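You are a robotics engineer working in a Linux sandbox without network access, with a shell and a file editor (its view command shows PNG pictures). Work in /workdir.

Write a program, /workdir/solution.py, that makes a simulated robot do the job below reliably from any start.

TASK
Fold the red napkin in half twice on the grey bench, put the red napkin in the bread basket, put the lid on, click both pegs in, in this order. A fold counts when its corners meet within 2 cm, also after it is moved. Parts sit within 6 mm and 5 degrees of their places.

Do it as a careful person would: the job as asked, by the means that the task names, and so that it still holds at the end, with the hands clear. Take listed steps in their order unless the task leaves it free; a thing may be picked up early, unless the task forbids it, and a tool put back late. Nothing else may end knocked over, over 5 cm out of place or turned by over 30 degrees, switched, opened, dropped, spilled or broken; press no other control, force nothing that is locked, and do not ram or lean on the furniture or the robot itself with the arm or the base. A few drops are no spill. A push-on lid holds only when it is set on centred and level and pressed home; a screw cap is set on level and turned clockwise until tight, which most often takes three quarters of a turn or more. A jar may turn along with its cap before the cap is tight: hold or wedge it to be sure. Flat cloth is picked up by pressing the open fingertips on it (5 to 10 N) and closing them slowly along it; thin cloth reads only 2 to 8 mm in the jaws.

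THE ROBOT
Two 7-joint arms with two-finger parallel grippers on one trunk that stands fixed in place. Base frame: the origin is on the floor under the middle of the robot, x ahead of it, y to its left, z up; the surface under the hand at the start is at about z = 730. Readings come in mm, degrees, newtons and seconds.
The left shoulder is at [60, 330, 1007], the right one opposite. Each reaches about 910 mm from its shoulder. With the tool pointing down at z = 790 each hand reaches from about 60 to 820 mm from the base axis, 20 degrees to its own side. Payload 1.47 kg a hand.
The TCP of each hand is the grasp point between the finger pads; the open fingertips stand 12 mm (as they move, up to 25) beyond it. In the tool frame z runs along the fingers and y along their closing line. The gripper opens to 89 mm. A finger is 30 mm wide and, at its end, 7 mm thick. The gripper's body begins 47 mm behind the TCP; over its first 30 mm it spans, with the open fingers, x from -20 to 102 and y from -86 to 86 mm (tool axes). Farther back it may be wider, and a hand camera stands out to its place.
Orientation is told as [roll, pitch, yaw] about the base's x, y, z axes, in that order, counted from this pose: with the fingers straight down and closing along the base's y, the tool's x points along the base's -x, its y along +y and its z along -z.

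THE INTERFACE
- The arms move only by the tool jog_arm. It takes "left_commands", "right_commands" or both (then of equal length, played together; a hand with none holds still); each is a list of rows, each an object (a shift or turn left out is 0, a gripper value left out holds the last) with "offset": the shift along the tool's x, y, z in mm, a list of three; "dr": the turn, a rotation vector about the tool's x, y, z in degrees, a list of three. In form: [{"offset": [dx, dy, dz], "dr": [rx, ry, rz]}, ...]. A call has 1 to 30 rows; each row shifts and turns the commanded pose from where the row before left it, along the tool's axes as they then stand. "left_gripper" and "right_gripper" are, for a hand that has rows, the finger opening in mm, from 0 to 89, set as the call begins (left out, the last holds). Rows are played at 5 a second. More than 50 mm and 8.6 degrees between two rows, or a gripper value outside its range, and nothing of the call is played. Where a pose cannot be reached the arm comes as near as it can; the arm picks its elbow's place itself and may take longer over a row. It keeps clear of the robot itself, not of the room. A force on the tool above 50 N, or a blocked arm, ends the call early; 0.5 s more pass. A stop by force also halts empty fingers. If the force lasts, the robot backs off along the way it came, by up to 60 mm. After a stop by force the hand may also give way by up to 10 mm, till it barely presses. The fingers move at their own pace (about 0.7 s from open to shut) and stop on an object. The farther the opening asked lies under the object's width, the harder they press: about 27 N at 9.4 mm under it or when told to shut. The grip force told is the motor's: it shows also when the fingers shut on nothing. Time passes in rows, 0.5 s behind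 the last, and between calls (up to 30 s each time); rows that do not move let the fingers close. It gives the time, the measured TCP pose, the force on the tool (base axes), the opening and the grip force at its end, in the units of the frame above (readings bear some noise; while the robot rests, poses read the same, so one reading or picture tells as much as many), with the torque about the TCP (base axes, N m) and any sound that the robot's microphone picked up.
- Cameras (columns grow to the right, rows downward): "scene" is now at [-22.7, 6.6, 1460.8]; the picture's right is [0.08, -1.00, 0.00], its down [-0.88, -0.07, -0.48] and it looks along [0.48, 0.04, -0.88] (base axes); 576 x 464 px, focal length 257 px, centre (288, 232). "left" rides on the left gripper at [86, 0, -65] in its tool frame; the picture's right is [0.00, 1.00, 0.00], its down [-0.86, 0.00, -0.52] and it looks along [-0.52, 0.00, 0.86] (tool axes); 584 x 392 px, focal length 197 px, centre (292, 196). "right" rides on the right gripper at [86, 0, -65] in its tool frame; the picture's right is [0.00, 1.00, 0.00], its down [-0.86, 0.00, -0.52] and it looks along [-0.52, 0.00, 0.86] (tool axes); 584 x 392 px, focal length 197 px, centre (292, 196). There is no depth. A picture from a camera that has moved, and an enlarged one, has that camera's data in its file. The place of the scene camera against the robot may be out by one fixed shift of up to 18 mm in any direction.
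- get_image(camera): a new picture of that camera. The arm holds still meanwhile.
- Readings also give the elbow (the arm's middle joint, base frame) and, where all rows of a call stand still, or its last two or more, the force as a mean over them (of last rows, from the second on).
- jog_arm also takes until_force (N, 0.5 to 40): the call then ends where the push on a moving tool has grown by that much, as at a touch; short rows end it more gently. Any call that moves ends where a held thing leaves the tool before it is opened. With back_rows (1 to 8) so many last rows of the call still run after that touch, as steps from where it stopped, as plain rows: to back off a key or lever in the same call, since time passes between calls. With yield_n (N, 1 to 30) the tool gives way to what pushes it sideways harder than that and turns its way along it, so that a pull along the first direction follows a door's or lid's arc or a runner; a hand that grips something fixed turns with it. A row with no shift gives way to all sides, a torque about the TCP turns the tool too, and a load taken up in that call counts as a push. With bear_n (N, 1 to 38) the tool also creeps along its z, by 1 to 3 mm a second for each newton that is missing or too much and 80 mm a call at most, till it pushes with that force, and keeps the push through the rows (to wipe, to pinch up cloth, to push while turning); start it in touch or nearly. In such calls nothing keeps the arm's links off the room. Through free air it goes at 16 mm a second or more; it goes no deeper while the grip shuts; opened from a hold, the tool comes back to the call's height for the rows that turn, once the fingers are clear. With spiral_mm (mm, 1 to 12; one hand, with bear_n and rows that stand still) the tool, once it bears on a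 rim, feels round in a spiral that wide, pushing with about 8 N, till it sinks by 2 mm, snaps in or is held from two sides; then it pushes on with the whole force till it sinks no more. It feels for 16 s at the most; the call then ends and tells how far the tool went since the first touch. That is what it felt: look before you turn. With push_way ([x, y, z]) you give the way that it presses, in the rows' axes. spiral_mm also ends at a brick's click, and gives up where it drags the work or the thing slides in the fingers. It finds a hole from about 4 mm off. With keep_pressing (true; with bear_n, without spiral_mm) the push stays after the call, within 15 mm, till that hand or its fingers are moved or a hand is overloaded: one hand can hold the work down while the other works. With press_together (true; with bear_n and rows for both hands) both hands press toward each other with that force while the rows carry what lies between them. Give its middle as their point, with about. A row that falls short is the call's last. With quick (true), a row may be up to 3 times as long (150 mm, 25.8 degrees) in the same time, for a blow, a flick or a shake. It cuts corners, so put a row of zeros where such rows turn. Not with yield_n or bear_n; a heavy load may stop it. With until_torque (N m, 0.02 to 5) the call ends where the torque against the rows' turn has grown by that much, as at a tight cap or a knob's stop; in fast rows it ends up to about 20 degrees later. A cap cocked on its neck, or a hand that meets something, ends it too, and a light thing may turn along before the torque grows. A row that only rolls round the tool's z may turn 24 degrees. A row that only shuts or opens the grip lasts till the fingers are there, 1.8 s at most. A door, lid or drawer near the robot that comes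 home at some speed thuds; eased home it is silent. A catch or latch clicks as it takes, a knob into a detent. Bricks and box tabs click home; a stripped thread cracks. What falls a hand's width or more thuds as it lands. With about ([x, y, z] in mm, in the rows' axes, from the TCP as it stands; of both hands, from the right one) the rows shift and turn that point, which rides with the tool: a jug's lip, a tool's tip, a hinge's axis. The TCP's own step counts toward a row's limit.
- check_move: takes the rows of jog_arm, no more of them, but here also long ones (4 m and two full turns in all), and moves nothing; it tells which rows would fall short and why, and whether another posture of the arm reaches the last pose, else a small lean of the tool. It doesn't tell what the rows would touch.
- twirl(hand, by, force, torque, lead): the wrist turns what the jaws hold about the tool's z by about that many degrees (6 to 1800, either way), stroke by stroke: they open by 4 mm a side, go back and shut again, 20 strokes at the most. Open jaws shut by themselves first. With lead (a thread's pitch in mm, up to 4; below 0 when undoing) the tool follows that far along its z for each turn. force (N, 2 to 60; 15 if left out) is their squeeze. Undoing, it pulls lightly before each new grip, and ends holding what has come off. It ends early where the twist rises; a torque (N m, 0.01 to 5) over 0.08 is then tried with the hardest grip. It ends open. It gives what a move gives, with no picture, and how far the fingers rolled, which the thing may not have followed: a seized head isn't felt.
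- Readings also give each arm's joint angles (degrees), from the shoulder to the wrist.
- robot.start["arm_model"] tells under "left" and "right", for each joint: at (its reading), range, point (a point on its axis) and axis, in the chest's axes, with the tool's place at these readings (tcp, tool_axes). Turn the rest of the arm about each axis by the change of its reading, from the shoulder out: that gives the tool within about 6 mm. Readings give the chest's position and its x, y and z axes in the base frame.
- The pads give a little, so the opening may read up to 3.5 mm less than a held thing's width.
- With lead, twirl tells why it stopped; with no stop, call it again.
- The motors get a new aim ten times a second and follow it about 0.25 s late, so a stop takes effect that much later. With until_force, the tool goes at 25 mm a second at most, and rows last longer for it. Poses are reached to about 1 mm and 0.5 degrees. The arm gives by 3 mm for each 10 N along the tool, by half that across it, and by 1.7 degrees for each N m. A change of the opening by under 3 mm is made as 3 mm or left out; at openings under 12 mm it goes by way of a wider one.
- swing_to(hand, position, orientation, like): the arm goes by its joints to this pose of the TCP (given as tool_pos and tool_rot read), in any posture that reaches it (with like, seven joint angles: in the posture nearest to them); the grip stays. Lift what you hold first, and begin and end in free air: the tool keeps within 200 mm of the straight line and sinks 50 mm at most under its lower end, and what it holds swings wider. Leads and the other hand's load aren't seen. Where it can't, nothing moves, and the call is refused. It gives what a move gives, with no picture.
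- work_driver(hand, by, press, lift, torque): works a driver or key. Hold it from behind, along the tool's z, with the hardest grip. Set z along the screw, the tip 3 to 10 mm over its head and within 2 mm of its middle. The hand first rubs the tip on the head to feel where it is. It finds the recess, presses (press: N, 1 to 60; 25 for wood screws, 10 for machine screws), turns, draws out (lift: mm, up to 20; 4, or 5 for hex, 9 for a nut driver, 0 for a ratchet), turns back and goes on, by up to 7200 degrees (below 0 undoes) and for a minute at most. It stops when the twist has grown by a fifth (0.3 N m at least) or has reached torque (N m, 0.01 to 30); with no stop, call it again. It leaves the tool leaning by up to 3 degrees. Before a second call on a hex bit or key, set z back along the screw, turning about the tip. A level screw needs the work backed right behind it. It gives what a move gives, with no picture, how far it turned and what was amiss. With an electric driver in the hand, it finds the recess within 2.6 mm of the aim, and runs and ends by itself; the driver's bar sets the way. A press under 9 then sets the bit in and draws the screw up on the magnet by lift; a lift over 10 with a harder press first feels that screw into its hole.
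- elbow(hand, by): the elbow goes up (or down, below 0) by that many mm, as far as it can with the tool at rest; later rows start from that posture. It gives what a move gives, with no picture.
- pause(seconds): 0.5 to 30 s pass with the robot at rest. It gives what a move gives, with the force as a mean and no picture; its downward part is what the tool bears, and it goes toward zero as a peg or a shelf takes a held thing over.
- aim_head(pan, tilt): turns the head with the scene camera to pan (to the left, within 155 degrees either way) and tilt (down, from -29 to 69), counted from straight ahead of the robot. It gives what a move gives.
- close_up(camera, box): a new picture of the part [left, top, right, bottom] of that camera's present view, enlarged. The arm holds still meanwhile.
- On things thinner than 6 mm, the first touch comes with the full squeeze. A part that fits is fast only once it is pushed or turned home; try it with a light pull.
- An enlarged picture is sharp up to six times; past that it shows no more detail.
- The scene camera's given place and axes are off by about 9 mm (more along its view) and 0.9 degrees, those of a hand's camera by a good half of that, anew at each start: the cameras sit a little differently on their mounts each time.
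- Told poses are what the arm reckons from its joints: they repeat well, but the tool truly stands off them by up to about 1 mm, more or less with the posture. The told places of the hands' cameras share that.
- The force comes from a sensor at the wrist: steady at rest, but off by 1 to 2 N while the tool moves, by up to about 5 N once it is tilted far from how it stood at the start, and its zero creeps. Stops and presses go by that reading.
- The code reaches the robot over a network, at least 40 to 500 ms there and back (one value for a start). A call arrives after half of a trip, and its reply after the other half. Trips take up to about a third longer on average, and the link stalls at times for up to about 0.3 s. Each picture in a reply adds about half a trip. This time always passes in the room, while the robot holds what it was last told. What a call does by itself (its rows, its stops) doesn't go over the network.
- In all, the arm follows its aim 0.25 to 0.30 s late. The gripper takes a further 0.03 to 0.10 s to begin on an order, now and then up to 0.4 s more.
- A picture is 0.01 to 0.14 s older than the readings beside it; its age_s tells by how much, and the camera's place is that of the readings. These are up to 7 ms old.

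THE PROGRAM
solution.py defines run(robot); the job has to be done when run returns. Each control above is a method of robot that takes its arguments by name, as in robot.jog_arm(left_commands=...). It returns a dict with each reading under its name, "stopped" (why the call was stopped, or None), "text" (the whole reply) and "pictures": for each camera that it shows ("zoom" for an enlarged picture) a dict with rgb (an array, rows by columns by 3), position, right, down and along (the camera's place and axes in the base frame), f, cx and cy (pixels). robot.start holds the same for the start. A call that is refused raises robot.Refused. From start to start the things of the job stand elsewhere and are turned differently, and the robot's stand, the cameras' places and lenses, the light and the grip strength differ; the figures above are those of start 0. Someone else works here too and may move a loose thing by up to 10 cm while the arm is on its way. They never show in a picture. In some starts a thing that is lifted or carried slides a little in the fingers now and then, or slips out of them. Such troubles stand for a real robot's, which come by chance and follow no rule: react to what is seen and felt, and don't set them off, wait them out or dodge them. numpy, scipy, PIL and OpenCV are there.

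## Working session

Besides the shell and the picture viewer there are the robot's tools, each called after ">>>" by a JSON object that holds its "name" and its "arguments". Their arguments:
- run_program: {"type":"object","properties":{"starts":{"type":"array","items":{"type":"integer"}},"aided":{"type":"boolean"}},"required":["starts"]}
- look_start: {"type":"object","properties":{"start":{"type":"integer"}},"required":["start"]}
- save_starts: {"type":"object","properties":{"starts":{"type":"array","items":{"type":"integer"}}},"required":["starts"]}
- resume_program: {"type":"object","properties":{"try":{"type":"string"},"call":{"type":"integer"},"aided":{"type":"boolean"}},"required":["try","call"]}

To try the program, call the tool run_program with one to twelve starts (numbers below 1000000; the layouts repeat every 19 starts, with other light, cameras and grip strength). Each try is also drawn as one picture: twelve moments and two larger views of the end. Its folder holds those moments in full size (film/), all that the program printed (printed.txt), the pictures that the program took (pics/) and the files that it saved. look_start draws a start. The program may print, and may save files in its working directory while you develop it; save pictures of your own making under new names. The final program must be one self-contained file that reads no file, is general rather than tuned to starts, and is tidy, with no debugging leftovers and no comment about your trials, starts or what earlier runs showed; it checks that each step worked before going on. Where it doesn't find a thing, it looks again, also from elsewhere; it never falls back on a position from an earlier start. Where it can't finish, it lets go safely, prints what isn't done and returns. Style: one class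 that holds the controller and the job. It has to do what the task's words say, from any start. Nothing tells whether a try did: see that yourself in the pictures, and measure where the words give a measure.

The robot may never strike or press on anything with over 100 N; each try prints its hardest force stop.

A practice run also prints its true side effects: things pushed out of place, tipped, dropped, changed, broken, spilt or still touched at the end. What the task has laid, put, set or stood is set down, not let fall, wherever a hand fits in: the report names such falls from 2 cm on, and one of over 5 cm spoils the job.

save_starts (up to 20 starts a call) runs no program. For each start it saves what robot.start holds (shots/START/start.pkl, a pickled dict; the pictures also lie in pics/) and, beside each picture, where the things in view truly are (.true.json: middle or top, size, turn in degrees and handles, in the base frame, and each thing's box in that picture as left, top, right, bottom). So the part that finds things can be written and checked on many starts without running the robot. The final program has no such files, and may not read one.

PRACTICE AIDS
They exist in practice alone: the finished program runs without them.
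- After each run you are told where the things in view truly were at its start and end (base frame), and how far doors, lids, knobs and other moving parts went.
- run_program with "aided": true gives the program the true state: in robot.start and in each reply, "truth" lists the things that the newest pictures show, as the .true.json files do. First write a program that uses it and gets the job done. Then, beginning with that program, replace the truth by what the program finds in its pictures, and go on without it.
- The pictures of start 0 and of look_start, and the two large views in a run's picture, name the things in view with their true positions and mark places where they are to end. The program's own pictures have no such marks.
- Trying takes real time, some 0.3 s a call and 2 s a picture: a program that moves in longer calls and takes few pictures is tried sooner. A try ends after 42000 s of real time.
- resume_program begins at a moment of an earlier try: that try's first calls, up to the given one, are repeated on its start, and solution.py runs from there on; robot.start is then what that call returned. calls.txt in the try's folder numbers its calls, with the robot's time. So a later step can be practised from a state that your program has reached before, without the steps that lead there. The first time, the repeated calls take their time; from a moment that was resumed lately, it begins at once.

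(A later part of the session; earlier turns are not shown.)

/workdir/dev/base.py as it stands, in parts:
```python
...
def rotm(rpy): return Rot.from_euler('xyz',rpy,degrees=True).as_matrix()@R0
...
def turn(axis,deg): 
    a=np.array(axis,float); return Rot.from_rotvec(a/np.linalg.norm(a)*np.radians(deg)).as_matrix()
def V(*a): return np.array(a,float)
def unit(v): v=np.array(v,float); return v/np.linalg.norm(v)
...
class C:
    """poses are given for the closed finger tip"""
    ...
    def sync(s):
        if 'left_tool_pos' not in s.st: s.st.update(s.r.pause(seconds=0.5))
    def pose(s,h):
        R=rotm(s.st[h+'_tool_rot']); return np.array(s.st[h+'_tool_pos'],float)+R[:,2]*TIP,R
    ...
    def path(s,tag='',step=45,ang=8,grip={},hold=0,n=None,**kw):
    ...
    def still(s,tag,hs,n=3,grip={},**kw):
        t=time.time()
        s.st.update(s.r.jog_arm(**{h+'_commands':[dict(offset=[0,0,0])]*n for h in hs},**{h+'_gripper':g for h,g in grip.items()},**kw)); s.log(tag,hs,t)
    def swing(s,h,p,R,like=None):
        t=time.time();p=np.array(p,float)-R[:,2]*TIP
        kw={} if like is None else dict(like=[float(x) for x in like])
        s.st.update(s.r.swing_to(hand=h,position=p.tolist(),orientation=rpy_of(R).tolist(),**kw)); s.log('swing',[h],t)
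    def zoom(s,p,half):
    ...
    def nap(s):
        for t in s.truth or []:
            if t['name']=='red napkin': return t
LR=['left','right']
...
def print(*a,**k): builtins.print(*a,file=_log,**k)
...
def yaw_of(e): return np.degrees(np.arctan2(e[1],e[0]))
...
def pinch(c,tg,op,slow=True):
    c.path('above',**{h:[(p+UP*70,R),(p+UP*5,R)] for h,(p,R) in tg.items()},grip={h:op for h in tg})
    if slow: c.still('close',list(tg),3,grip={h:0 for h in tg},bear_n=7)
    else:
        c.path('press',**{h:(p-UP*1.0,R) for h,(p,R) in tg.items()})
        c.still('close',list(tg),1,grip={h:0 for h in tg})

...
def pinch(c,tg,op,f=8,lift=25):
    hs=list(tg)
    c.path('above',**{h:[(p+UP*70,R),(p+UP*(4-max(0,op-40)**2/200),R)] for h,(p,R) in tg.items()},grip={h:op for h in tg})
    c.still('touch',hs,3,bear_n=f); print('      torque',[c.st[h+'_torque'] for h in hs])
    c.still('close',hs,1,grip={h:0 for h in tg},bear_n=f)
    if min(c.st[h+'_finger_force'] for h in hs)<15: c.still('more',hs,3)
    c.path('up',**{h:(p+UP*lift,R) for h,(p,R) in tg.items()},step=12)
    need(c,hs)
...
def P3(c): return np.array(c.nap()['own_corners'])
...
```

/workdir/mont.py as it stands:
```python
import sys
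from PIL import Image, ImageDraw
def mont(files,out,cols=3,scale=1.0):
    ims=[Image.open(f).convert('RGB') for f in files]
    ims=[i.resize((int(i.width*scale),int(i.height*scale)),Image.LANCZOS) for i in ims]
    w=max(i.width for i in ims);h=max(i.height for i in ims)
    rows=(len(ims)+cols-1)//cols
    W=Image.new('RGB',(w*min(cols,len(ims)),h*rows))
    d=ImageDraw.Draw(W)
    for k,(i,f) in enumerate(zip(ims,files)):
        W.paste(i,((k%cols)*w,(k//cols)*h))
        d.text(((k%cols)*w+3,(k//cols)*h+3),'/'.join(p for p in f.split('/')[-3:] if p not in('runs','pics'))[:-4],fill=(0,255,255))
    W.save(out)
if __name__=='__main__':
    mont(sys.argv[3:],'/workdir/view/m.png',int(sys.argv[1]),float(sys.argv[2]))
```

View /workdir/view/lay.png

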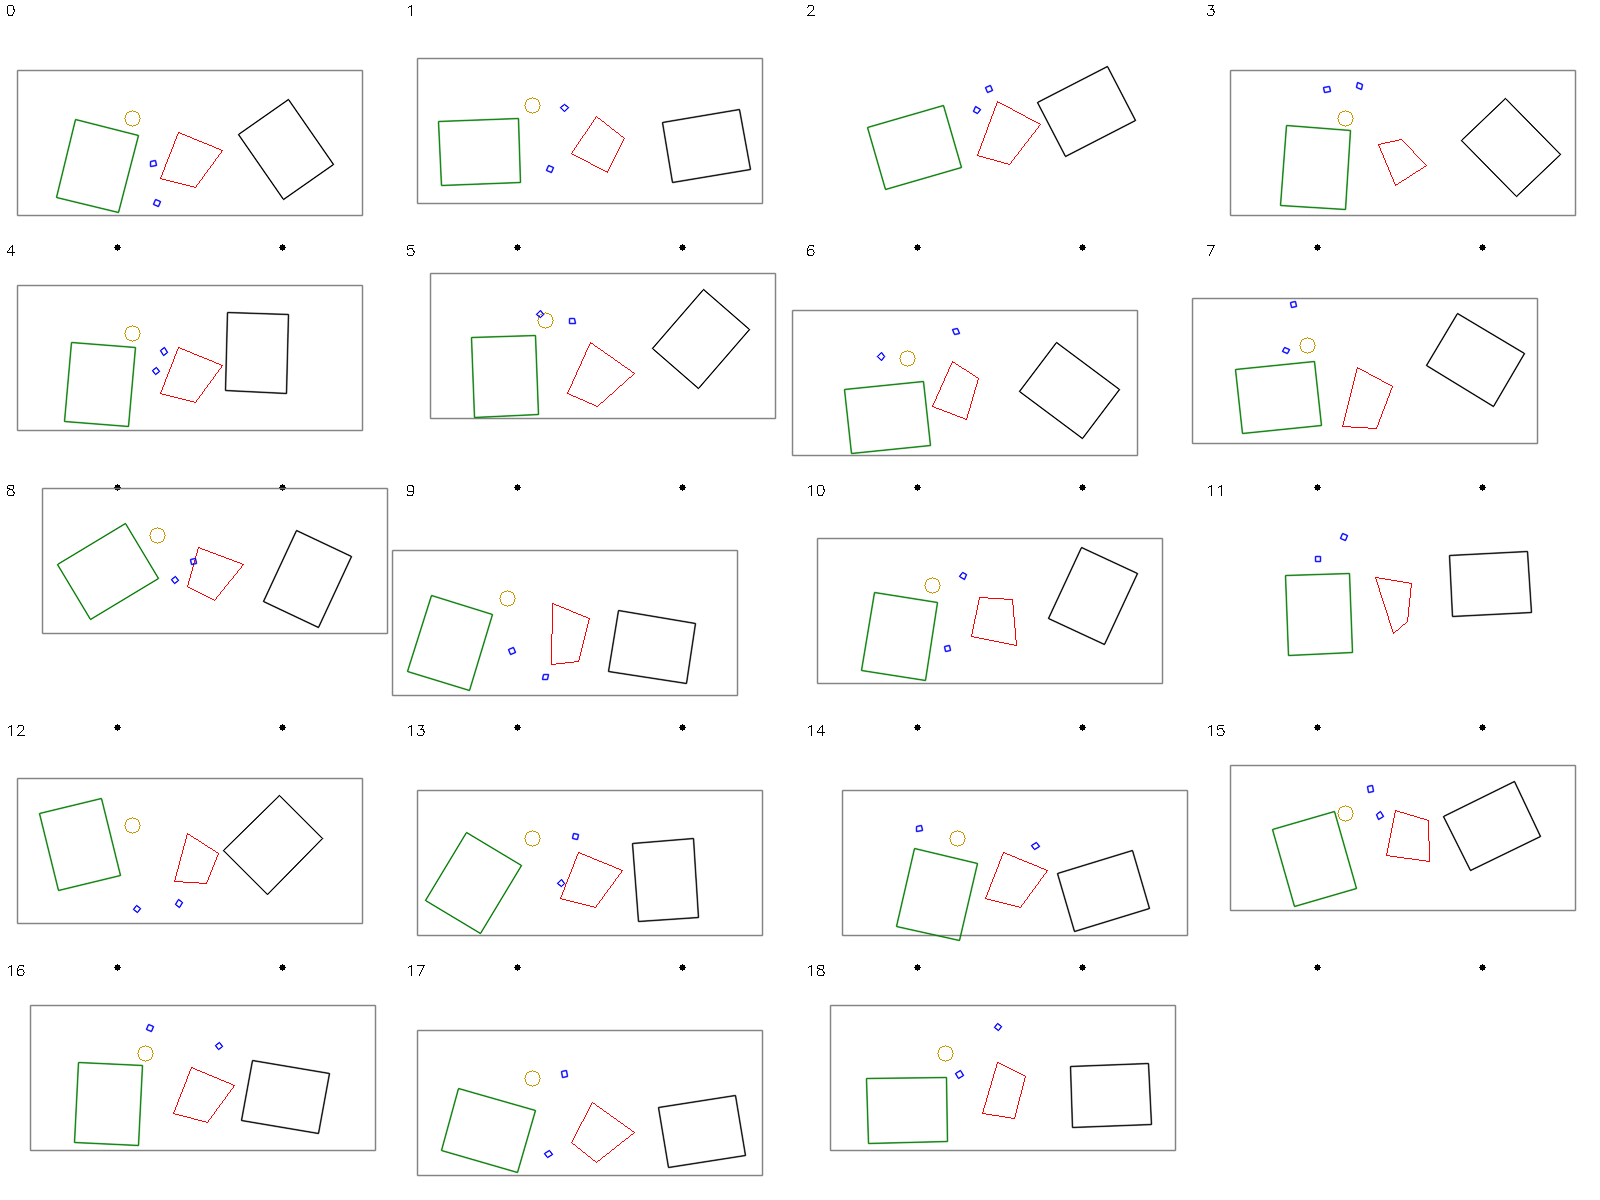

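```bash
cd /workdir; ls runs/005_start171/pics runs/012_start0/pics; cat runs/012_start0/pics/016_zoom.json; cat > dev/rect.py <<'E'
import json,numpy as np,cv2
def load(f):
    c=json.load(open(f[:-4]+'.json')); c['rgb']=cv2.imread(f)[:,:,::-1]; return c
def project(c,P):
    d=np.asarray(P,float)-c['position']; z=d@np.array(c['along'])
    return np.stack([c['cx']+c['f']*(d@np.array(c['right']))/z,c['cy']+c['f']*(d@np.array(c['down']))/z],-1)
def top(c,cx,cy,half,res=1.,z=731):
    n=int(2*half/res); a=(np.arange(n)-n/2)*res
    X,Y=np.meshgrid(cx-a,cy-a,indexing='ij'); uv=project(c,np.stack([X,Y,np.full_like(X,z)],-1)).astype(np.float32)
    return cv2.remap(c['rgb'],uv[...,0]-.5,uv[...,1]-.5,cv2.INTER_CUBIC)
E
python3 - <<'E'
import sys,glob; sys.path.insert(0,'dev')
from rect import *
fs=sorted(glob.glob('runs/005_start171/pics/*zoom.png'))[-1:]+['runs/012_start0/pics/016_zoom.png']
cv2.imwrite('view/m.png',np.hstack([top(load(f),470,0,230,.6) for f in fs])[:,:,::-1])
E
```

```text
runs/012_start0/pics:
000_left.json
000_left.png
000_right.json
000_right.png
000_scene.json
000_scene.png
015_scene.json
015_scene.png
016_zoom.json
016_zoom.png
024_zoom.json
024_zoom.png
{"position": [-22.7, 6.6, 1460.8], "right": [0.0827, -0.9966, 0.0], "down": [-0.8759, -0.0727, -0.4769], "along": [0.4753, 0.0395, -0.8789], "f": 1019.0, "cx": 234.5, "cy": 329.2, "age_s": 0.123}ls: cannot access 'runs/005_start171/pics': No such file or directory
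```

View /workdir/view/m.png

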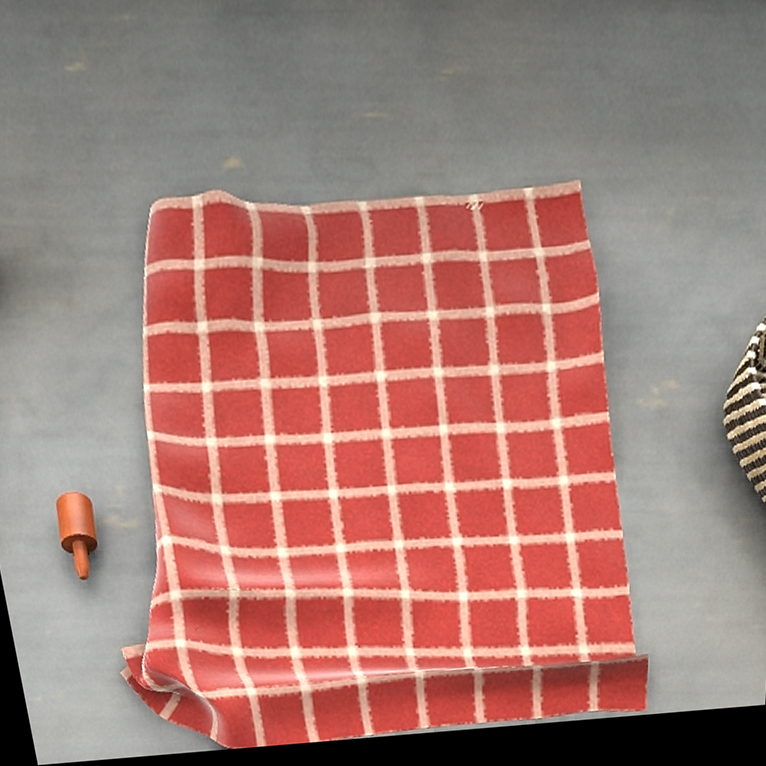

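```bash
cd /workdir; for r in 009 010 011; do echo == $r; grep -E "RES|NAP" runs/${r}_start171/log.txt | cut -c1-170; done; cat runs/010_start171/calls.txt | cut -c1-110 | tail -32; sed -n '/^def main/,$p' runs/010_start171/solution.py
```

```text
== 009
== 010
== 011
   NAP [[454.0, 172.0, 749.0], [449.0, -165.0, 767.0], [416.0, -178.0, 797.0], [453.0, 153.0, 757.0]] 0.12 928.0
   NAP [[468.0, 170.0, 731.0], [485.0, -167.0, 731.0], [496.0, -184.0, 731.0], [465.0, 152.0, 731.0]] 0.46 767.0
   NAP [[468.0, 170.0, 731.0], [485.0, -167.0, 731.0], [494.0, -184.0, 731.0], [465.0, 152.0, 731.0]] 0.5 751.0
   NAP [[490.0, 3.0, 732.0], [507.0, -18.0, 768.0], [501.0, -16.0, 774.0], [472.0, 5.0, 778.0]] 0.07 938.0
   NAP [[492.0, 1.0, 731.0], [507.0, -59.0, 730.0], [498.0, -66.0, 731.0], [483.0, -30.0, 734.0]] 0.21 815.0
   NAP [[491.0, 2.0, 731.0], [507.0, -59.0, 730.0], [498.0, -66.0, 731.0], [482.0, -33.0, 732.0]] 0.31 761.0
26 45.9 s jog_arm
27 46.0 s close_up
28 47.2 s jog_arm
29 47.3 s close_up
30 48.4 s jog_arm
31 48.6 s close_up
32 50.1 s jog_arm
33 50.2 s close_up
34 51.3 s jog_arm
35 51.4 s close_up
36 52.9 s jog_arm
37 54.2 s jog_arm
38 54.4 s close_up
39 55.9 s jog_arm
40 56.0 s close_up
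41 57.6 s jog_arm
42 57.7 s close_up
43 59.3 s jog_arm
44 59.4 s close_up
45 60.5 s jog_arm
46 60.7 s close_up
47 62.2 s jog_arm
48 63.5 s jog_arm
49 63.6 s close_up
50 65.0 s jog_arm
51 65.1 s close_up
52 66.5 s jog_arm
53 66.6 s close_up
54 72.3 s jog_arm
55 72.5 s close_up
56 74.2 s jog_arm
57 74.3 s close_up
def main(robot):
    c=C(robot); c.sync(); h='right'
    Rr=rotm([0,0,90]); p=V(451,-135,730)
    for op,f,roll in[(40,8,0),(70,8,0),(40,16,0)]:
        R=turn([0,1,0],roll)@Rr
        c.path('above',right=[(p+UP*30,R),(p+UP*(4-(0 if op<50 else 5)),R)],grip={h:op},hold=2); print('      torque',c.st[h+'_torque'])
        c.still('touch',[h],3,bear_n=f); print('      torque',c.st[h+'_torque'])
        robot.close_up(camera='right',box=[192,170,392,290])
        for g in(op*2//3,op//3,0):
            c.still('close',[h],1,grip={h:g},bear_n=f); print('      torque',c.st[h+'_torque'])
            robot.close_up(camera='right',box=[192,170,392,290])
        c.path('up',right=(p+UP*15,R),step=12)
        robot.close_up(camera='right',box=[192,170,392,290])
        p=p+V(0,10,0)
```

```bash
cd /workdir; cat runs/011_start171/calls.txt | cut -c1-60 | tail -36 | paste - - ; sed -n '/^def main/,$p' runs/011_start171/solution.py; ls runs/011_start171/ runs/011_start171/pics
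```

```text
17 30.9 s jog_arm	18 31.1 s close_up
19 32.4 s jog_arm	20 35.7 s jog_arm
21 35.8 s close_up	22 39.1 s jog_arm
23 40.4 s jog_arm	24 42.3 s jog_arm
25 44.6 s jog_arm	26 45.9 s jog_arm
27 51.6 s jog_arm	28 52.9 s jog_arm
29 54.2 s jog_arm	30 56.8 s jog_arm
31 57.0 s get_image	32 57.2 s close_up
33 60.1 s jog_arm	34 60.2 s close_up
35 61.6 s jog_arm	36 64.3 s jog_arm
37 64.4 s close_up	38 69.6 s jog_arm
39 71.5 s jog_arm	40 77.2 s jog_arm
41 78.5 s jog_arm	42 80.3 s jog_arm
43 80.5 s close_up	44 83.2 s jog_arm
45 83.3 s close_up	46 83.5 s get_image
47 83.7 s get_image	48 86.2 s jog_arm
49 86.4 s close_up	50 87.7 s jog_arm
51 88.7 s jog_arm	52 88.8 s close_up
def main(robot):
    c=C(robot); c.sync(); print(os.getcwd(),time.ctime()); k=1
    Rl=rotm([0,0,270]); Rr=rotm([0,0,90])
    tg=dict(left=(V(455,144,730),Rl),right=(V(451,-140,730),Rr))
    pinch(c,tg,70)
    def both(way): return dict(left=[(V(x,144,730+z),Rl) for x,z in way],right=[(V(x,-140,730+z),Rr) for x,z in way])
    c.path('lift',**both([(453,175)]),step=25,hold=3)
    c.zoom([453,0,820],200)
    c.path('lay',**both([(480,145),(590,35),(610,14)]),step=25)
    c.zoom([520,0,730],180)
    c.still('open',LR,1,grip=dict(left=44,right=44))
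    c.path('off',left=[(V(620,144,790),None),(V(560,240,900),None)],right=[(V(620,-140,790),None),(V(560,-240,900),None)])
    P=corners(c,(520,0,730),180)
    m=(P[0]+P[1]+P[2]+P[3])/4
    if k==0: tg=dict(right=(m+V(60,0,0),rotm([0,0,180])))
    else: tg=dict(right=(m+V(22,0,0),rotm([0,-10,-10])@turn([0,0,1],-10)),left=(m+V(140,0,0),rotm([0,0,180])))
    if k==1: tg['right']=(tg['right'][0],rotm([0,0,0]))
    pinch(c,tg,75)
    robot.close_up(camera='right',box=[217,150,367,270])
    c.path('lift',**{h:(p+UP*175,R) for h,(p,R) in tg.items()},step=25,hold=3)
    c.zoom(m+V(80,0,90),150);robot.get_image(camera='left');robot.get_image(camera='right')
    c.path('lay',**{h:[(p+V(0,-y,z),R) for y,z in [(27,145),(137,35),(157,14)]] for h,(p,R) in tg.items()},step=25)
    c.zoom(m+V(80,-80,0),150)
    c.still('open',list(tg),1,grip={h:44 for h in tg})
    c.path('off',**{h:[(p+V(0,-165,70),None),(p+V(0,-260 if h=='right' else 100,220),None)] for h,(p,R) in tg.items()})
    corners(c,m+V(80,-80,0),150); print(time.ctime())
runs/011_start171/:
calls.txt
film
film.png
log.txt
pics
printed.txt
solution.py

runs/011_start171/pics:
041_scene.json
041_scene.png
042_zoom.json
042_zoom.png
044_zoom.json
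044_zoom.png
048_zoom.json
048_zoom.png
056_zoom.json
056_zoom.png
059_zoom.json
059_zoom.png
060_left.json
060_left.png
061_right.json
061_right.png
063_zoom.json
063_zoom.png
067_zoom.json
067_zoom.png
```

```bash
cd /workdir; cat > dev/e8.py <<'E'
def main(robot):
    c=C(robot); c.sync(); print(time.ctime())
    Rl=rotm([0,0,270]); h='left'
    def cs(tag):
        c.zoom((520,90,730),110); Q=P3(c); print('RES',tag,Q[0],Q[3]); return Q
    cs('start')
    p=V(497,122,730)
    c.path('go',left=[(p+UP*60,Rl),(p+UP*8,Rl)],grip={h:0})
    for f,n in [(2,3),(5,3),(10,3),(20,3),(10,10),(10,1)]:
        c.still('touch',[h],2,bear_n=f)
        q=c.pose(h)[0]
        c.path('in',left=(q+V(0,-20,0),None),n=n,bear_n=f); cs(f'in f{f} n{n} F{c.st["left_ft_force"]}')
        c.path('out',left=(c.pose(h)[0]+V(0,20,0),None),n=n,bear_n=f); cs(f'out f{f} n{n} F{c.st["left_ft_force"]}')
        c.path('up',left=(p+UP*7,Rl))
    print(time.ctime())
E
cat dev/base.py dev/e8.py > solution.py
```

```text
(no output)
```

>>> {"name": "resume_program", "arguments": {"try": "011_start171", "call": 37, "aided": true}}

```text
start 171: the program ran to its end; ended at 99 s after 39 calls; force stops 0; side effects: bread napkin is still touched; picture: runs/013_start171/film.png
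truly, at the start (base frame, mm): red napkin middle [426.0, 38.0, 750.0], its own corners [[520.0, 85.0, 731.0], [451.0, -18.0, 731.0], [446.0, -89.0, 735.0], [336.0, 157.0, 731.0]], 30% lying open; grey bench top [475.0, 40.0, 730.0], turned -90.0 degrees; bread basket top [450.0, -345.0, 734.0], turned -55.0 degrees; bread basket middle [450.0, -345.0, 757.0], turned -55.0 degrees; woven basket lid middle [383.0, 411.0, 757.0], turned -104.0 degrees; red lid peg middle [394.0, 187.0, 740.0], turned 7.0 degrees; red lid peg middle [235.0, 171.0, 740.0], turned -21.0 degrees
truly, at the end (base frame, mm): red napkin middle [554.0, 0.0, 732.0], its own corners [[471.0, 171.0, 731.0], [484.0, -167.0, 731.0], [493.0, -183.0, 731.0], [465.0, 152.0, 740.0]], 50% lying open; grey bench top [475.0, 40.0, 730.0], turned -90.0 degrees; bread basket top [450.0, -345.0, 734.0], turned -55.0 degrees; bread basket middle [450.0, -345.0, 757.0], turned -55.0 degrees; woven basket lid middle [383.0, 411.0, 757.0], turned -104.0 degrees; red lid peg middle [392.0, 203.0, 741.0], turned 97.0 degrees; red lid peg middle [234.0, 169.0, 741.0], turned -110.0 degrees
```

```bash
cd /workdir; grep -E "RES|Error|2026" runs/013*/log.txt | cut -c1-170
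```

```text
Mon Dec 28 18:59:04 2026
RES start [468. 170. 731.] [465. 152. 731.]
RES in f2 n3 F[0.3, 0.1, 0.0] [468. 170. 731.] [465. 151. 731.]
RES out f2 n3 F[0.0, 0.0, -0.1] [468. 170. 731.] [462. 152. 735.]
RES in f5 n3 F[0.4, 1.8, 5.3] [469. 153. 737.] [464. 136. 734.]
RES out f5 n3 F[0.5, -1.7, 4.3] [470. 170. 736.] [465. 152. 736.]
RES in f10 n3 F[0.0, 3.3, 10.4] [472. 152. 731.] [469. 134. 739.]
RES out f10 n3 F[0.4, -2.8, 8.4] [473. 167. 735.] [468. 149. 739.]
RES in f20 n3 F[-0.6, 5.9, 19.2] [474. 153. 731.] [470. 135. 739.]
RES out f20 n3 F[0.4, -5.9, 18.7] [474. 164. 732.] [469. 146. 740.]
RES in f10 n10 F[0.0, 3.8, 10.5] [470. 157. 733.] [466. 139. 740.]
RES out f10 n10 F[0.4, -3.6, 10.0] [470. 171. 732.] [465. 152. 741.]
RES in f10 n1 F[-1.8, 3.0, 10.6] [472. 153. 731.] [468. 135. 739.]
RES out f10 n1 F[0.6, -2.0, 7.5] [473. 169. 734.] [467. 150. 740.]
Mon Dec 28 19:02:09 2026
```

```bash
cd /workdir; python3 mont.py 3 0.85 runs/011_start171/pics/{048,056,059,063,067}_zoom.png runs/011_start171/pics/061_right.png; sed -n '/^\[69/,/^\[83/p' runs/011_start171/log.txt | cut -c1-150
```

```text
[69.6 real 11.8] above 
     left [617.   -8.6 728.6] [0.0, 0.1, 179.9] F [-0.3, -0.4, 0.7] open 75.3 0.5 J [-3, 67, 56, 74, -56, 67, 58]
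     right [499.4  -7.7 726.6] [-0.2, 0.0, -0.1] F [-0.2, -0.4, 0.5] open 75.3 0.1 J [96, 77, -79, 105, 79, 76, 174]
[71.5 real 11.5] touch 
     right [500.6  -7.4 723.5] [-0.1, 0.0, -0.2] F [-1.7, -1.0, 8.1] open 76.5 2.9 J [96, 77, -79, 104, 80, 76, 174]
     left [618.2  -9.  724.6] [0.1, 0.2, -179.9] F [-1.5, 1.0, 8.6] open 73.2 3.5 J [-3, 68, 56, 74, -56, 67, 58]
      torque [[0.0, 0.06, 0.0], [0.12, 0.05, 0.0]]
[77.2 real 62.2] close 
     right [502.1  -8.9 731.4] [0.0, -0.3, -0.3] F [1.1, -2.1, 7.7] open 2.7 27.8 J [96, 76, -79, 105, 79, 76, 174]
     left [618.5  -9.8 731.8] [0.2, 0.0, -179.8] F [-0.8, 0.8, 8.9] open 3.9 6.1 J [-3, 67, 56, 74, -56, 67, 57]
[78.5 real 16.3] more 
     right [502.1  -8.9 731.4] [0.0, -0.3, -0.3] F [0.9, -2.0, 7.9] open 2.7 28.5 J [96, 76, -79, 105, 79, 76, 174]
     left [618.5  -9.8 731.8] [0.2, 0.0, -179.8] F [-1.0, 0.7, 8.9] open 3.9 4.6 J [-3, 67, 56, 74, -56, 67, 57]
[80.3 real 21.6] up 
     left [616.   -6.7 750.3] [0.1, -0.2, 179.7] F [-1.3, 0.2, -0.1] open 3.3 3.3 J [-4, 65, 57, 75, -54, 69, 56]
     right [497.8  -5.2 750.5] [-0.1, 0.1, 0.2] F [1.6, -0.4, 0.3] open 2.7 27.6 J [97, 74, -81, 105, 77, 78, 174]
[83.2 real 25.5] lift 
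```

View /workdir/view/m.png

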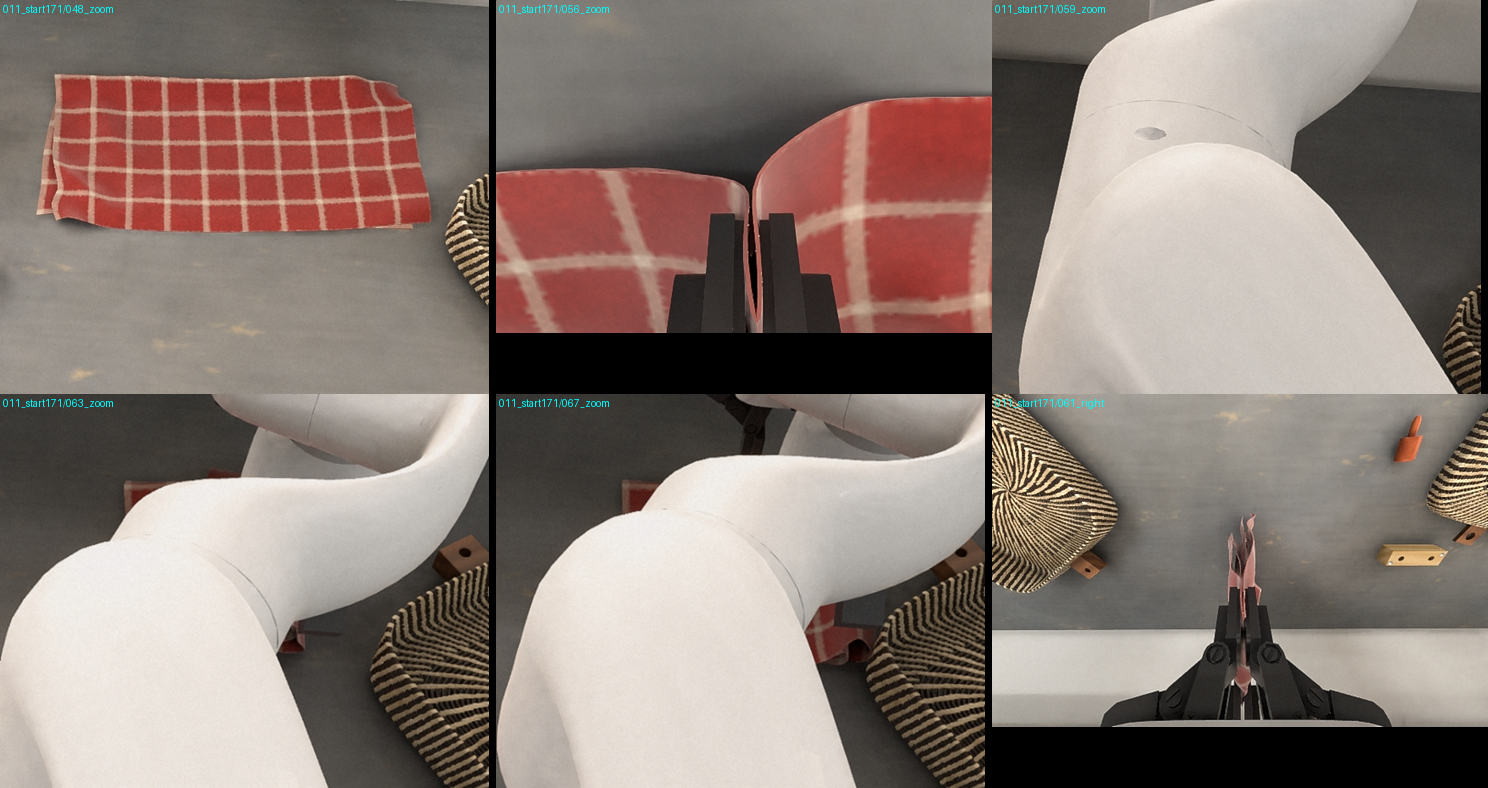

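```bash
cd /workdir; cat > dev/e9.py <<'E'
def main(robot):
    c=C(robot); c.sync(); print(time.ctime())
    h='right'
    def cs(tag,at=(550,0,730),half=170):
        c.zoom(at,half); Q=P3(c); print('RES',tag,Q.astype(int).tolist(),'top',c.nap()['top_z'],'open',c.st[h+'_opening'],c.st[h+'_finger_force']); return Q
    R=rotm([0,0,180])
    c.swing('right',[480,-150,900],R,like=[25,-10,0,130,0,50,30])
    c.swing('left',[330,130,850],turn([0,0,1],-30)@turn([0,1,0],-10)@rotm([0,0,0]))
    p=V(553,-6,730)
    pinch(c,{h:(p,R)},89,f=12,lift=0); cs('pinched'); robot.close_up(camera='left',box=[150,40,450,260])
    c.path('lift',right=(p+UP*150,R),step=25,hold=3); cs('hang',(550,0,820)); robot.close_up(camera='left',box=[150,0,450,260])
    c.path('lay',right=[(p+V(0,-y,z),R) for y,z in [(20,125),(110,35),(135,12)]],step=25); cs('laid'); robot.close_up(camera='left',box=[150,40,450,260])
    c.still('open',[h],1,grip={h:44})
    c.path('off',right=[(p+V(0,-150,30),None),(p+V(0,-160,80),None),(p+V(-50,-260,200),None)])
    cs('fold2'); robot.close_up(camera='left',box=[150,40,450,260])
    print(time.ctime())
E
cat dev/base.py dev/e9.py > solution.py
```

```text
(no output)
```

>>> {"name": "resume_program", "arguments": {"try": "011_start171", "call": 37, "aided": true}}

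```text
start 171: the program ran to its end; ended at 89 s after 18 calls; force stops 0; side effects: none; picture: runs/014_start171/film.png
truly, at the start (base frame, mm): red napkin middle [426.0, 38.0, 750.0], its own corners [[520.0, 85.0, 731.0], [451.0, -18.0, 731.0], [446.0, -89.0, 735.0], [336.0, 157.0, 731.0]], 30% lying open; grey bench top [475.0, 40.0, 730.0], turned -90.0 degrees; bread basket top [450.0, -345.0, 734.0], turned -55.0 degrees; bread basket middle [450.0, -345.0, 757.0], turned -55.0 degrees; woven basket lid middle [383.0, 411.0, 757.0], turned -104.0 degrees; red lid peg middle [394.0, 187.0, 740.0], turned 7.0 degrees; red lid peg middle [235.0, 171.0, 740.0], turned -21.0 degrees
truly, at the end (base frame, mm): red napkin middle [556.0, -87.0, 736.0], its own corners [[471.0, 8.0, 731.0], [490.0, -15.0, 730.0], [479.0, -33.0, 731.0], [476.0, -9.0, 732.0]], 27% lying open; grey bench top [475.0, 40.0, 730.0], turned -90.0 degrees; bread basket top [450.0, -345.0, 734.0], turned -55.0 degrees; bread basket middle [450.0, -345.0, 757.0], turned -55.0 degrees; woven basket lid middle [383.0, 411.0, 757.0], turned -104.0 degrees; red lid peg middle [392.0, 203.0, 741.0], turned 97.0 degrees; red lid peg middle [234.0, 169.0, 741.0], turned -110.0 degrees
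```

```bash
cd /workdir; grep -E "RES|Error|2026|>" runs/014*/log.txt | cut -c1-170; python3 mont.py 4 0.62 runs/014*/pics/*zoom.png
```

```text
Mon Dec 28 19:07:47 2026
RES pinched [[471, 142, 731], [486, -136, 731], [493, -144, 731], [470, 119, 731]] top 766.0 open 2.7 5.7
RES hang [[471, 18, 731], [493, -25, 733], [487, -24, 733], [475, 5, 743]] top 904.0 open 2.7 4.9
RES laid [[472, 8, 731], [490, -15, 730], [480, -33, 731], [476, -10, 732]] top 773.0 open 2.7 4.6
RES fold2 [[471, 8, 731], [490, -15, 730], [479, -33, 731], [476, -9, 732]] top 766.0 open 44.1 0.0
Mon Dec 28 19:09:34 2026
```

View /workdir/view/m.png

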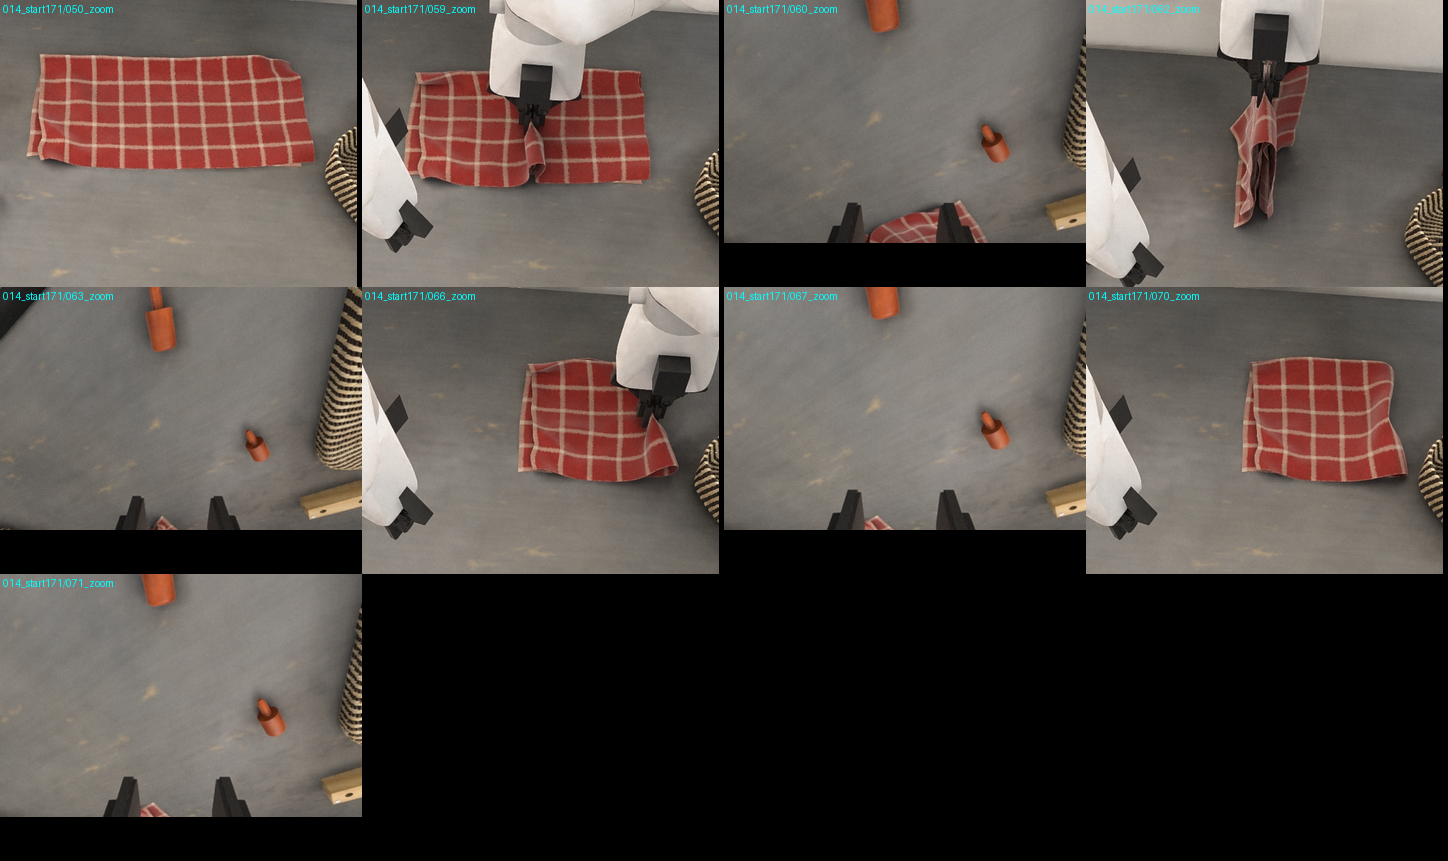

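```bash
cd /workdir; cat >> dev/base.py <<'E'
def stretch(c,pl,pr,dl,dr,f=4,Rl=None,Rr=None):
    Rl=rotm([0,0,270]) if Rl is None else Rl; Rr=rotm([0,0,90]) if Rr is None else Rr
    c.path('over',left=[(pl+UP*45,Rl),(pl+UP*5,Rl)],right=[(pr+UP*45,Rr),(pr+UP*5,Rr)],grip=dict(left=0,right=0))
    c.still('touch',LR,3,bear_n=f)
    c.path('pull',left=(c.pose('left')[0]+dl,None),right=(c.pose('right')[0]+dr,None),step=10,bear_n=f)
    c.path('up',**{h:(c.pose(h)[0]+UP*45,None) for h in LR})
def away(c,x=450):
    c.path('away',left=(V(x,290,900),rotm([0,0,270])),right=(V(x,-290,900),rotm([0,0,90])))
def cs(c,tag,at=(470,0,730),half=215):
    c.zoom(at,half); Q=P3(c); d=lambda a,b:int(np.linalg.norm(Q[a]-Q[b]))
    print('RES',tag,(Q-[0,0,730]).astype(int).tolist(),'sides',d(0,1),d(1,2),d(2,3),d(3,0),'diag',d(0,2),d(1,3),'open',c.nap()['lies_open'],'top',c.nap()['top_z']-730); Q[:,2]=730; return Q
E
cat > dev/e10.py <<'E'
def main(robot):
    c=C(robot); c.sync(); print(time.ctime())
    away(c); P=cs(c,'start')
    def ins(P,i,a=20): return P[i]+unit(P[(i+1)%4]-P[i])*a+unit(P[i-1]-P[i])*a
    for i,j in [(0,2),(3,1)]:
        e=unit(P[i]-P[j]); d=(467-np.linalg.norm(P[i]-P[j]))/2+4
        stretch(c,ins(P,i),ins(P,j),e*d,-e*d)
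        away(c); P=cs(c,'diag')
    print(time.ctime())
E
cat dev/base.py dev/e10.py > solution.py
```

```text
(no output)
```

>>> {"name": "resume_program", "arguments": {"try": "005_start171", "call": 24, "aided": true}}

```text
start 171: the program ran to its end; ended at 64 s after 15 calls; force stops 0; side effects: none; picture: runs/015_start171/film.png
truly, at the start (base frame, mm): red napkin middle [426.0, 38.0, 750.0], its own corners [[520.0, 85.0, 731.0], [451.0, -18.0, 731.0], [446.0, -89.0, 735.0], [336.0, 157.0, 731.0]], 30% lying open; grey bench top [475.0, 40.0, 730.0], turned -90.0 degrees; bread basket top [450.0, -345.0, 734.0], turned -55.0 degrees; bread basket middle [450.0, -345.0, 757.0], turned -55.0 degrees; woven basket lid middle [383.0, 411.0, 757.0], turned -104.0 degrees; red lid peg middle [394.0, 187.0, 740.0], turned 7.0 degrees; red lid peg middle [235.0, 171.0, 740.0], turned -21.0 degrees
truly, at the end (base frame, mm): red napkin middle [462.0, -2.0, 732.0], its own corners [[633.0, 167.0, 732.0], [625.0, -173.0, 731.0], [315.0, -168.0, 731.0], [305.0, 165.0, 731.0]], 95% lying open; grey bench top [475.0, 40.0, 730.0], turned -90.0 degrees; bread basket top [450.0, -345.0, 734.0], turned -55.0 degrees; bread basket middle [450.0, -345.0, 757.0], turned -55.0 degrees; woven basket lid middle [383.0, 411.0, 757.0], turned -104.0 degrees; red lid peg middle [392.0, 203.0, 741.0], turned 97.0 degrees; red lid peg middle [234.0, 169.0, 741.0], turned -110.0 degrees
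```

```bash
cd /workdir; grep -E "RES|Error|2026|>" runs/015*/log.txt | cut -c1-190; grep -A2 pull runs/015*/log.txt | cut -c1-110; python3 mont.py 3 0.8 $(ls runs/015*/pics/*zoom.png | tail -3); tail -1 runs/015*/calls.txt
```

```text
Mon Dec 28 19:11:02 2026
RES start [[612, 166, 11], [612, -157, 1], [323, -164, 1], [299, 166, 1]] sides 323 289 330 313 diag 438 449 open 0.91 top 18.0
RES diag [[632, 167, 3], [623, -172, 1], [316, -169, 1], [310, 159, 1]] sides 339 307 328 322 diag 461 455 open 0.93 top 17.0
RES diag [[633, 167, 2], [625, -173, 1], [315, -168, 1], [305, 165, 1]] sides 340 310 333 328 diag 461 465 open 0.95 top 17.0
Mon Dec 28 19:12:20 2026
[49.6 real 7.8] pull 
     left [604.2 158.2 731.3] [-0.3, -0.2, -89.9] F [-0.9, -1.0, 3.3] open 0.0 21.2 J [4, 37, 15, 103, -14, 42
     right [ 331.7 -156.4  729.6] [-0.2, -0.1, 89.8] F [0.9, 1.8, 4.1] open 0.0 20.8 J [16, 1, 16, 159, -1, 19
--
[58.8 real 5.9] pull 
     left [325.3 146.7 730.7] [0.4, 0.1, -90.1] F [1.1, -0.5, 2.7] open 0.0 20.8 J [1, 1, 34, 159, -3, 19, 127
     right [ 610.9 -158.4  729.2] [-0.2, 0.0, 90.3] F [-0.2, -0.6, 1.6] open 0.0 20.5 J [13, 37, 4, 102, -4, 4
39 63.5 s close_up
```

View /workdir/view/m.png

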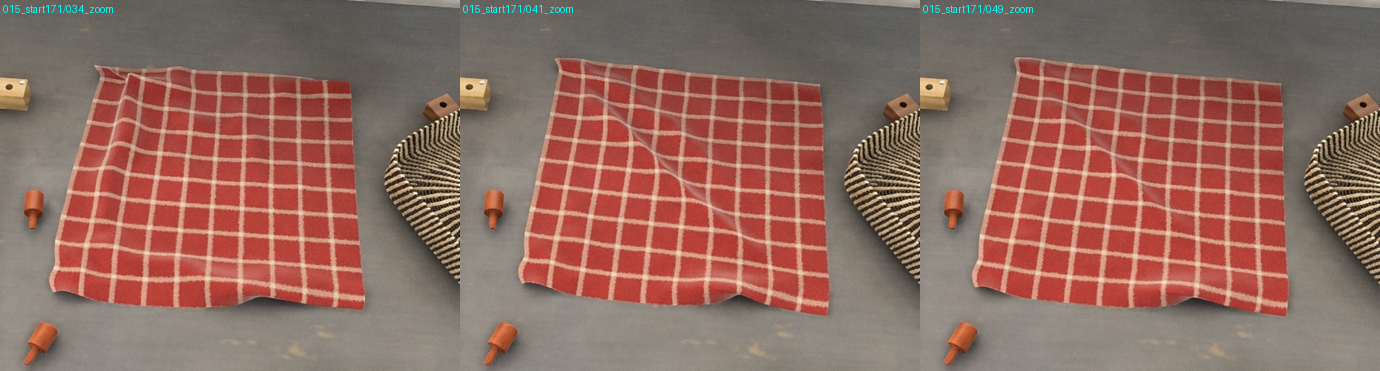

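```bash
cd /workdir; cat > dev/e11.py <<'E'
def main(robot):
    c=C(robot); c.sync(); print(time.ctime())
    Rl=rotm([0,0,270]); Rr=rotm([0,0,90])
    tg=dict(left=(V(463,146,730),Rl),right=(V(455,-150,730),Rr))
    print('RES',pinch(c,tg,70,lift=0))
    def both(way): return {h:[(p+V(x,0,z),R) for x,z in way] for h,(p,R) in tg.items()}
    c.path('lift',**both([(0,60),(-40,175)]),step=25,hold=2)
    cs(c,'hang1',(440,0,820))
    c.path('lay',**both([(-35,155),(25,130),(125,35),(150,14)]),step=25)
    c.still('open',LR,1,grip=dict(left=44,right=44))
    c.path('off',**both([(170,25),(175,80)])); away(c)
    P=cs(c,'fold1',(520,0,730),180)
    h='right'
    a=(P[0]+P[3])/2; b=(P[1]+P[2])/2; e=unit(b-a); n=np.cross(UP,e); p=(a+b)/2+n*80
    R=rotm([0,0,yaw_of(-n)])
    c.path('turn',right=(V(480,-150,900),R))
    print('RES',pinch(c,{h:(p,R)},85,f=10,lift=0))
    way=lambda w:[(p+e*s+UP*z,R) for s,z in w]
    c.path('lift',right=way([(0,60),(-70,180)]),step=25,hold=2); cs(c,'hang2',(550,50,820),150)
    c.path('lay',right=way([(-65,160),(-5,135),(95,35),(120,14)]),step=25)
    c.still('open',[h],1,grip={h:44})
    c.path('off',right=way([(120,80)])+[(V(480,-280,920),R)])
    cs(c,'fold2',(540,-40,730),130)
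    print(time.ctime())
E
cat dev/base.py dev/e11.py > solution.py
```

```text
(no output)
```

>>> {"name": "resume_program", "arguments": {"try": "015_start171", "call": 39, "aided": true}}

```text
start 171: the program ran to its end; ended at 110 s after 21 calls; force stops 0; side effects: none; picture: runs/016_start171/film.png
truly, at the start (base frame, mm): red napkin middle [426.0, 38.0, 750.0], its own corners [[520.0, 85.0, 731.0], [451.0, -18.0, 731.0], [446.0, -89.0, 735.0], [336.0, 157.0, 731.0]], 30% lying open; grey bench top [475.0, 40.0, 730.0], turned -90.0 degrees; bread basket top [450.0, -345.0, 734.0], turned -55.0 degrees; bread basket middle [450.0, -345.0, 757.0], turned -55.0 degrees; woven basket lid middle [383.0, 411.0, 757.0], turned -104.0 degrees; red lid peg middle [394.0, 187.0, 740.0], turned 7.0 degrees; red lid peg middle [235.0, 171.0, 740.0], turned -21.0 degrees
truly, at the end (base frame, mm): red napkin middle [549.0, -69.0, 735.0], its own corners [[476.0, 25.0, 732.0], [479.0, 14.0, 731.0], [475.0, -25.0, 734.0], [485.0, 19.0, 732.0]], 26% lying open; grey bench top [475.0, 40.0, 730.0], turned -90.0 degrees; bread basket top [450.0, -345.0, 734.0], turned -55.0 degrees; bread basket middle [450.0, -345.0, 757.0], turned -55.0 degrees; woven basket lid middle [383.0, 411.0, 757.0], turned -104.0 degrees; red lid peg middle [392.0, 203.0, 741.0], turned 97.0 degrees; red lid peg middle [234.0, 169.0, 741.0], turned -110.0 degrees
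```

```bash
cd /workdir; grep -E "RES|Error|2026|>" runs/016*/log.txt | cut -c1-190; python3 mont.py 2 1 $(ls runs/016*/pics/*zoom.png | tail -4); tail -1 runs/016*/calls.txt
```

```text
Mon Dec 28 19:14:23 2026
RES [2.1, 2.7]
RES hang1 [[432, 175, 21], [412, -167, 20], [417, -166, 29], [425, 169, 41]] sides 342 10 335 22 diag 341 336 open 0.08 top 189.0
RES fold1 [[477, 179, 1], [465, -167, 1], [469, -165, 2], [490, 171, 2]] sides 346 4 336 15 diag 344 338 open 0.5 top 11.0
RES [4.5]
RES hang2 [[492, 89, 25], [492, 64, 25], [500, 63, 30], [490, 97, 40]] sides 25 9 36 17 diag 27 36 open 0.06 top 206.0
RES fold2 [[476, 25, 2], [479, 14, 1], [475, -25, 4], [485, 19, 2]] sides 11 39 45 10 diag 50 7 open 0.26 top 21.0
Mon Dec 28 19:18:21 2026
60 109.4 s close_up
```

View /workdir/view/m.png

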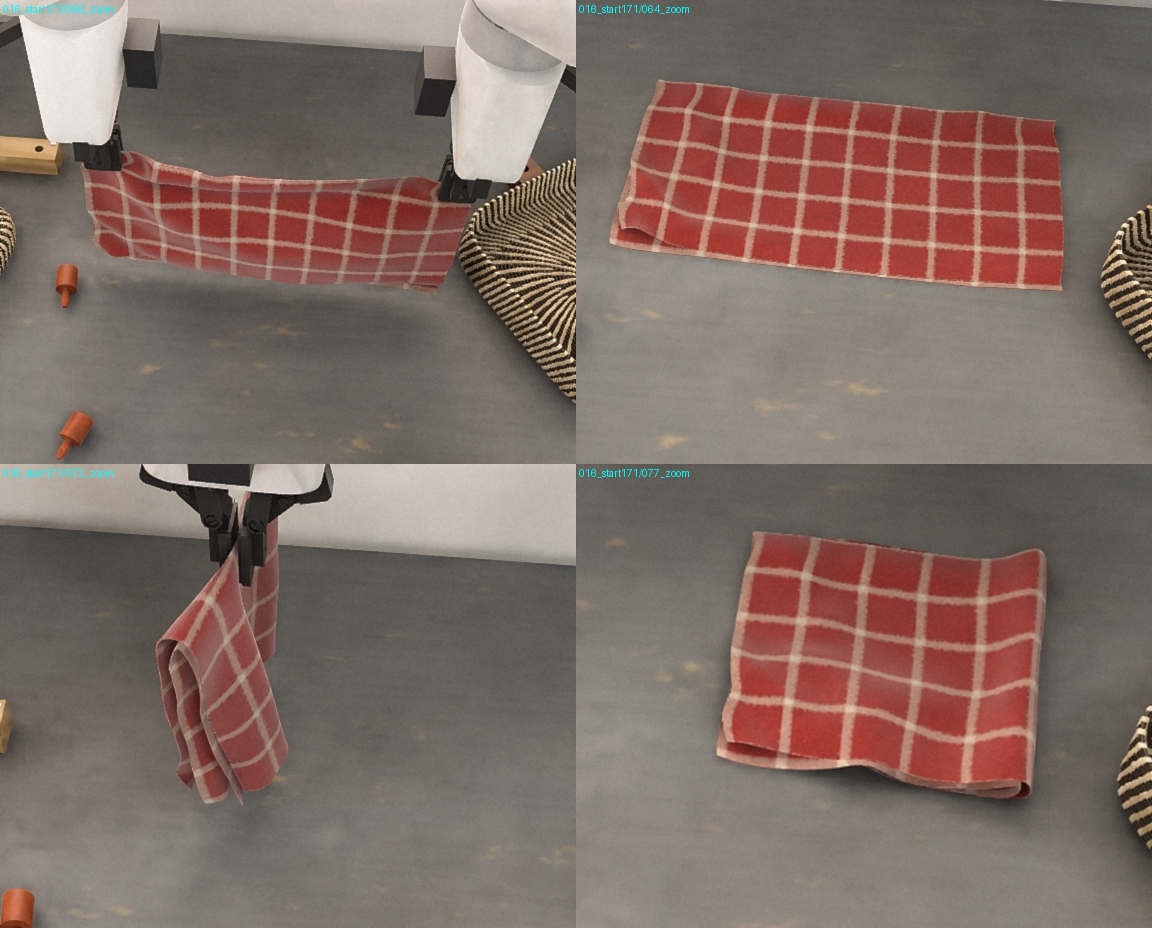

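```bash
cd /workdir; tail -12 runs/016_start171/calls.txt | paste - - - -; grep -A1 -E "lift|lay" runs/016*/log.txt | cut -c1-120 | tail -6; cat > dev/e12.py <<'E'
def main(robot):
    c=C(robot); c.sync(); print(time.ctime())
    h='right'; p,R=c.pose(h); e=V(-.04,-1,0); p=p+e*70-UP*180
    way=lambda w:[(p+e*s+UP*z,R) for s,z in w]
    for s,z in [(-65,160),(-35,147),(-5,135),(30,100),(60,70),(95,35)]:
        c.path('lay',right=way([(s,z)]),step=25); cs(c,f'{s} {z}',(490,50-s/2,770),85)
    print(time.ctime())
E
cat dev/base.py dev/e12.py > solution.py
```

```text
49 85.4 s jog_arm	50 85.8 s close_up	51 88.7 s jog_arm	52 91.6 s jog_arm
53 93.3 s jog_arm	54 99.0 s jog_arm	55 101.9 s jog_arm	56 102.0 s close_up
57 106.0 s jog_arm	58 107.2 s jog_arm	59 109.3 s jog_arm	60 109.4 s close_up
--
[101.9 real 24.3] lift 
     right [557.3  69.  901.4] [0.4, -0.7, 177.4] F [0.0, -0.5, 0.0] open 3.9 4.0 J [31, 37, 11, 72, -7, 72, 45]
--
[106.0 real 27.8] lay 
     right [ 549.4 -119.3  742.9] [-0.1, 0.0, 177.4] F [-0.1, 0.0, 0.5] open 3.9 4.7 J [16, 29, 7, 114, -6, 38, 30]
```

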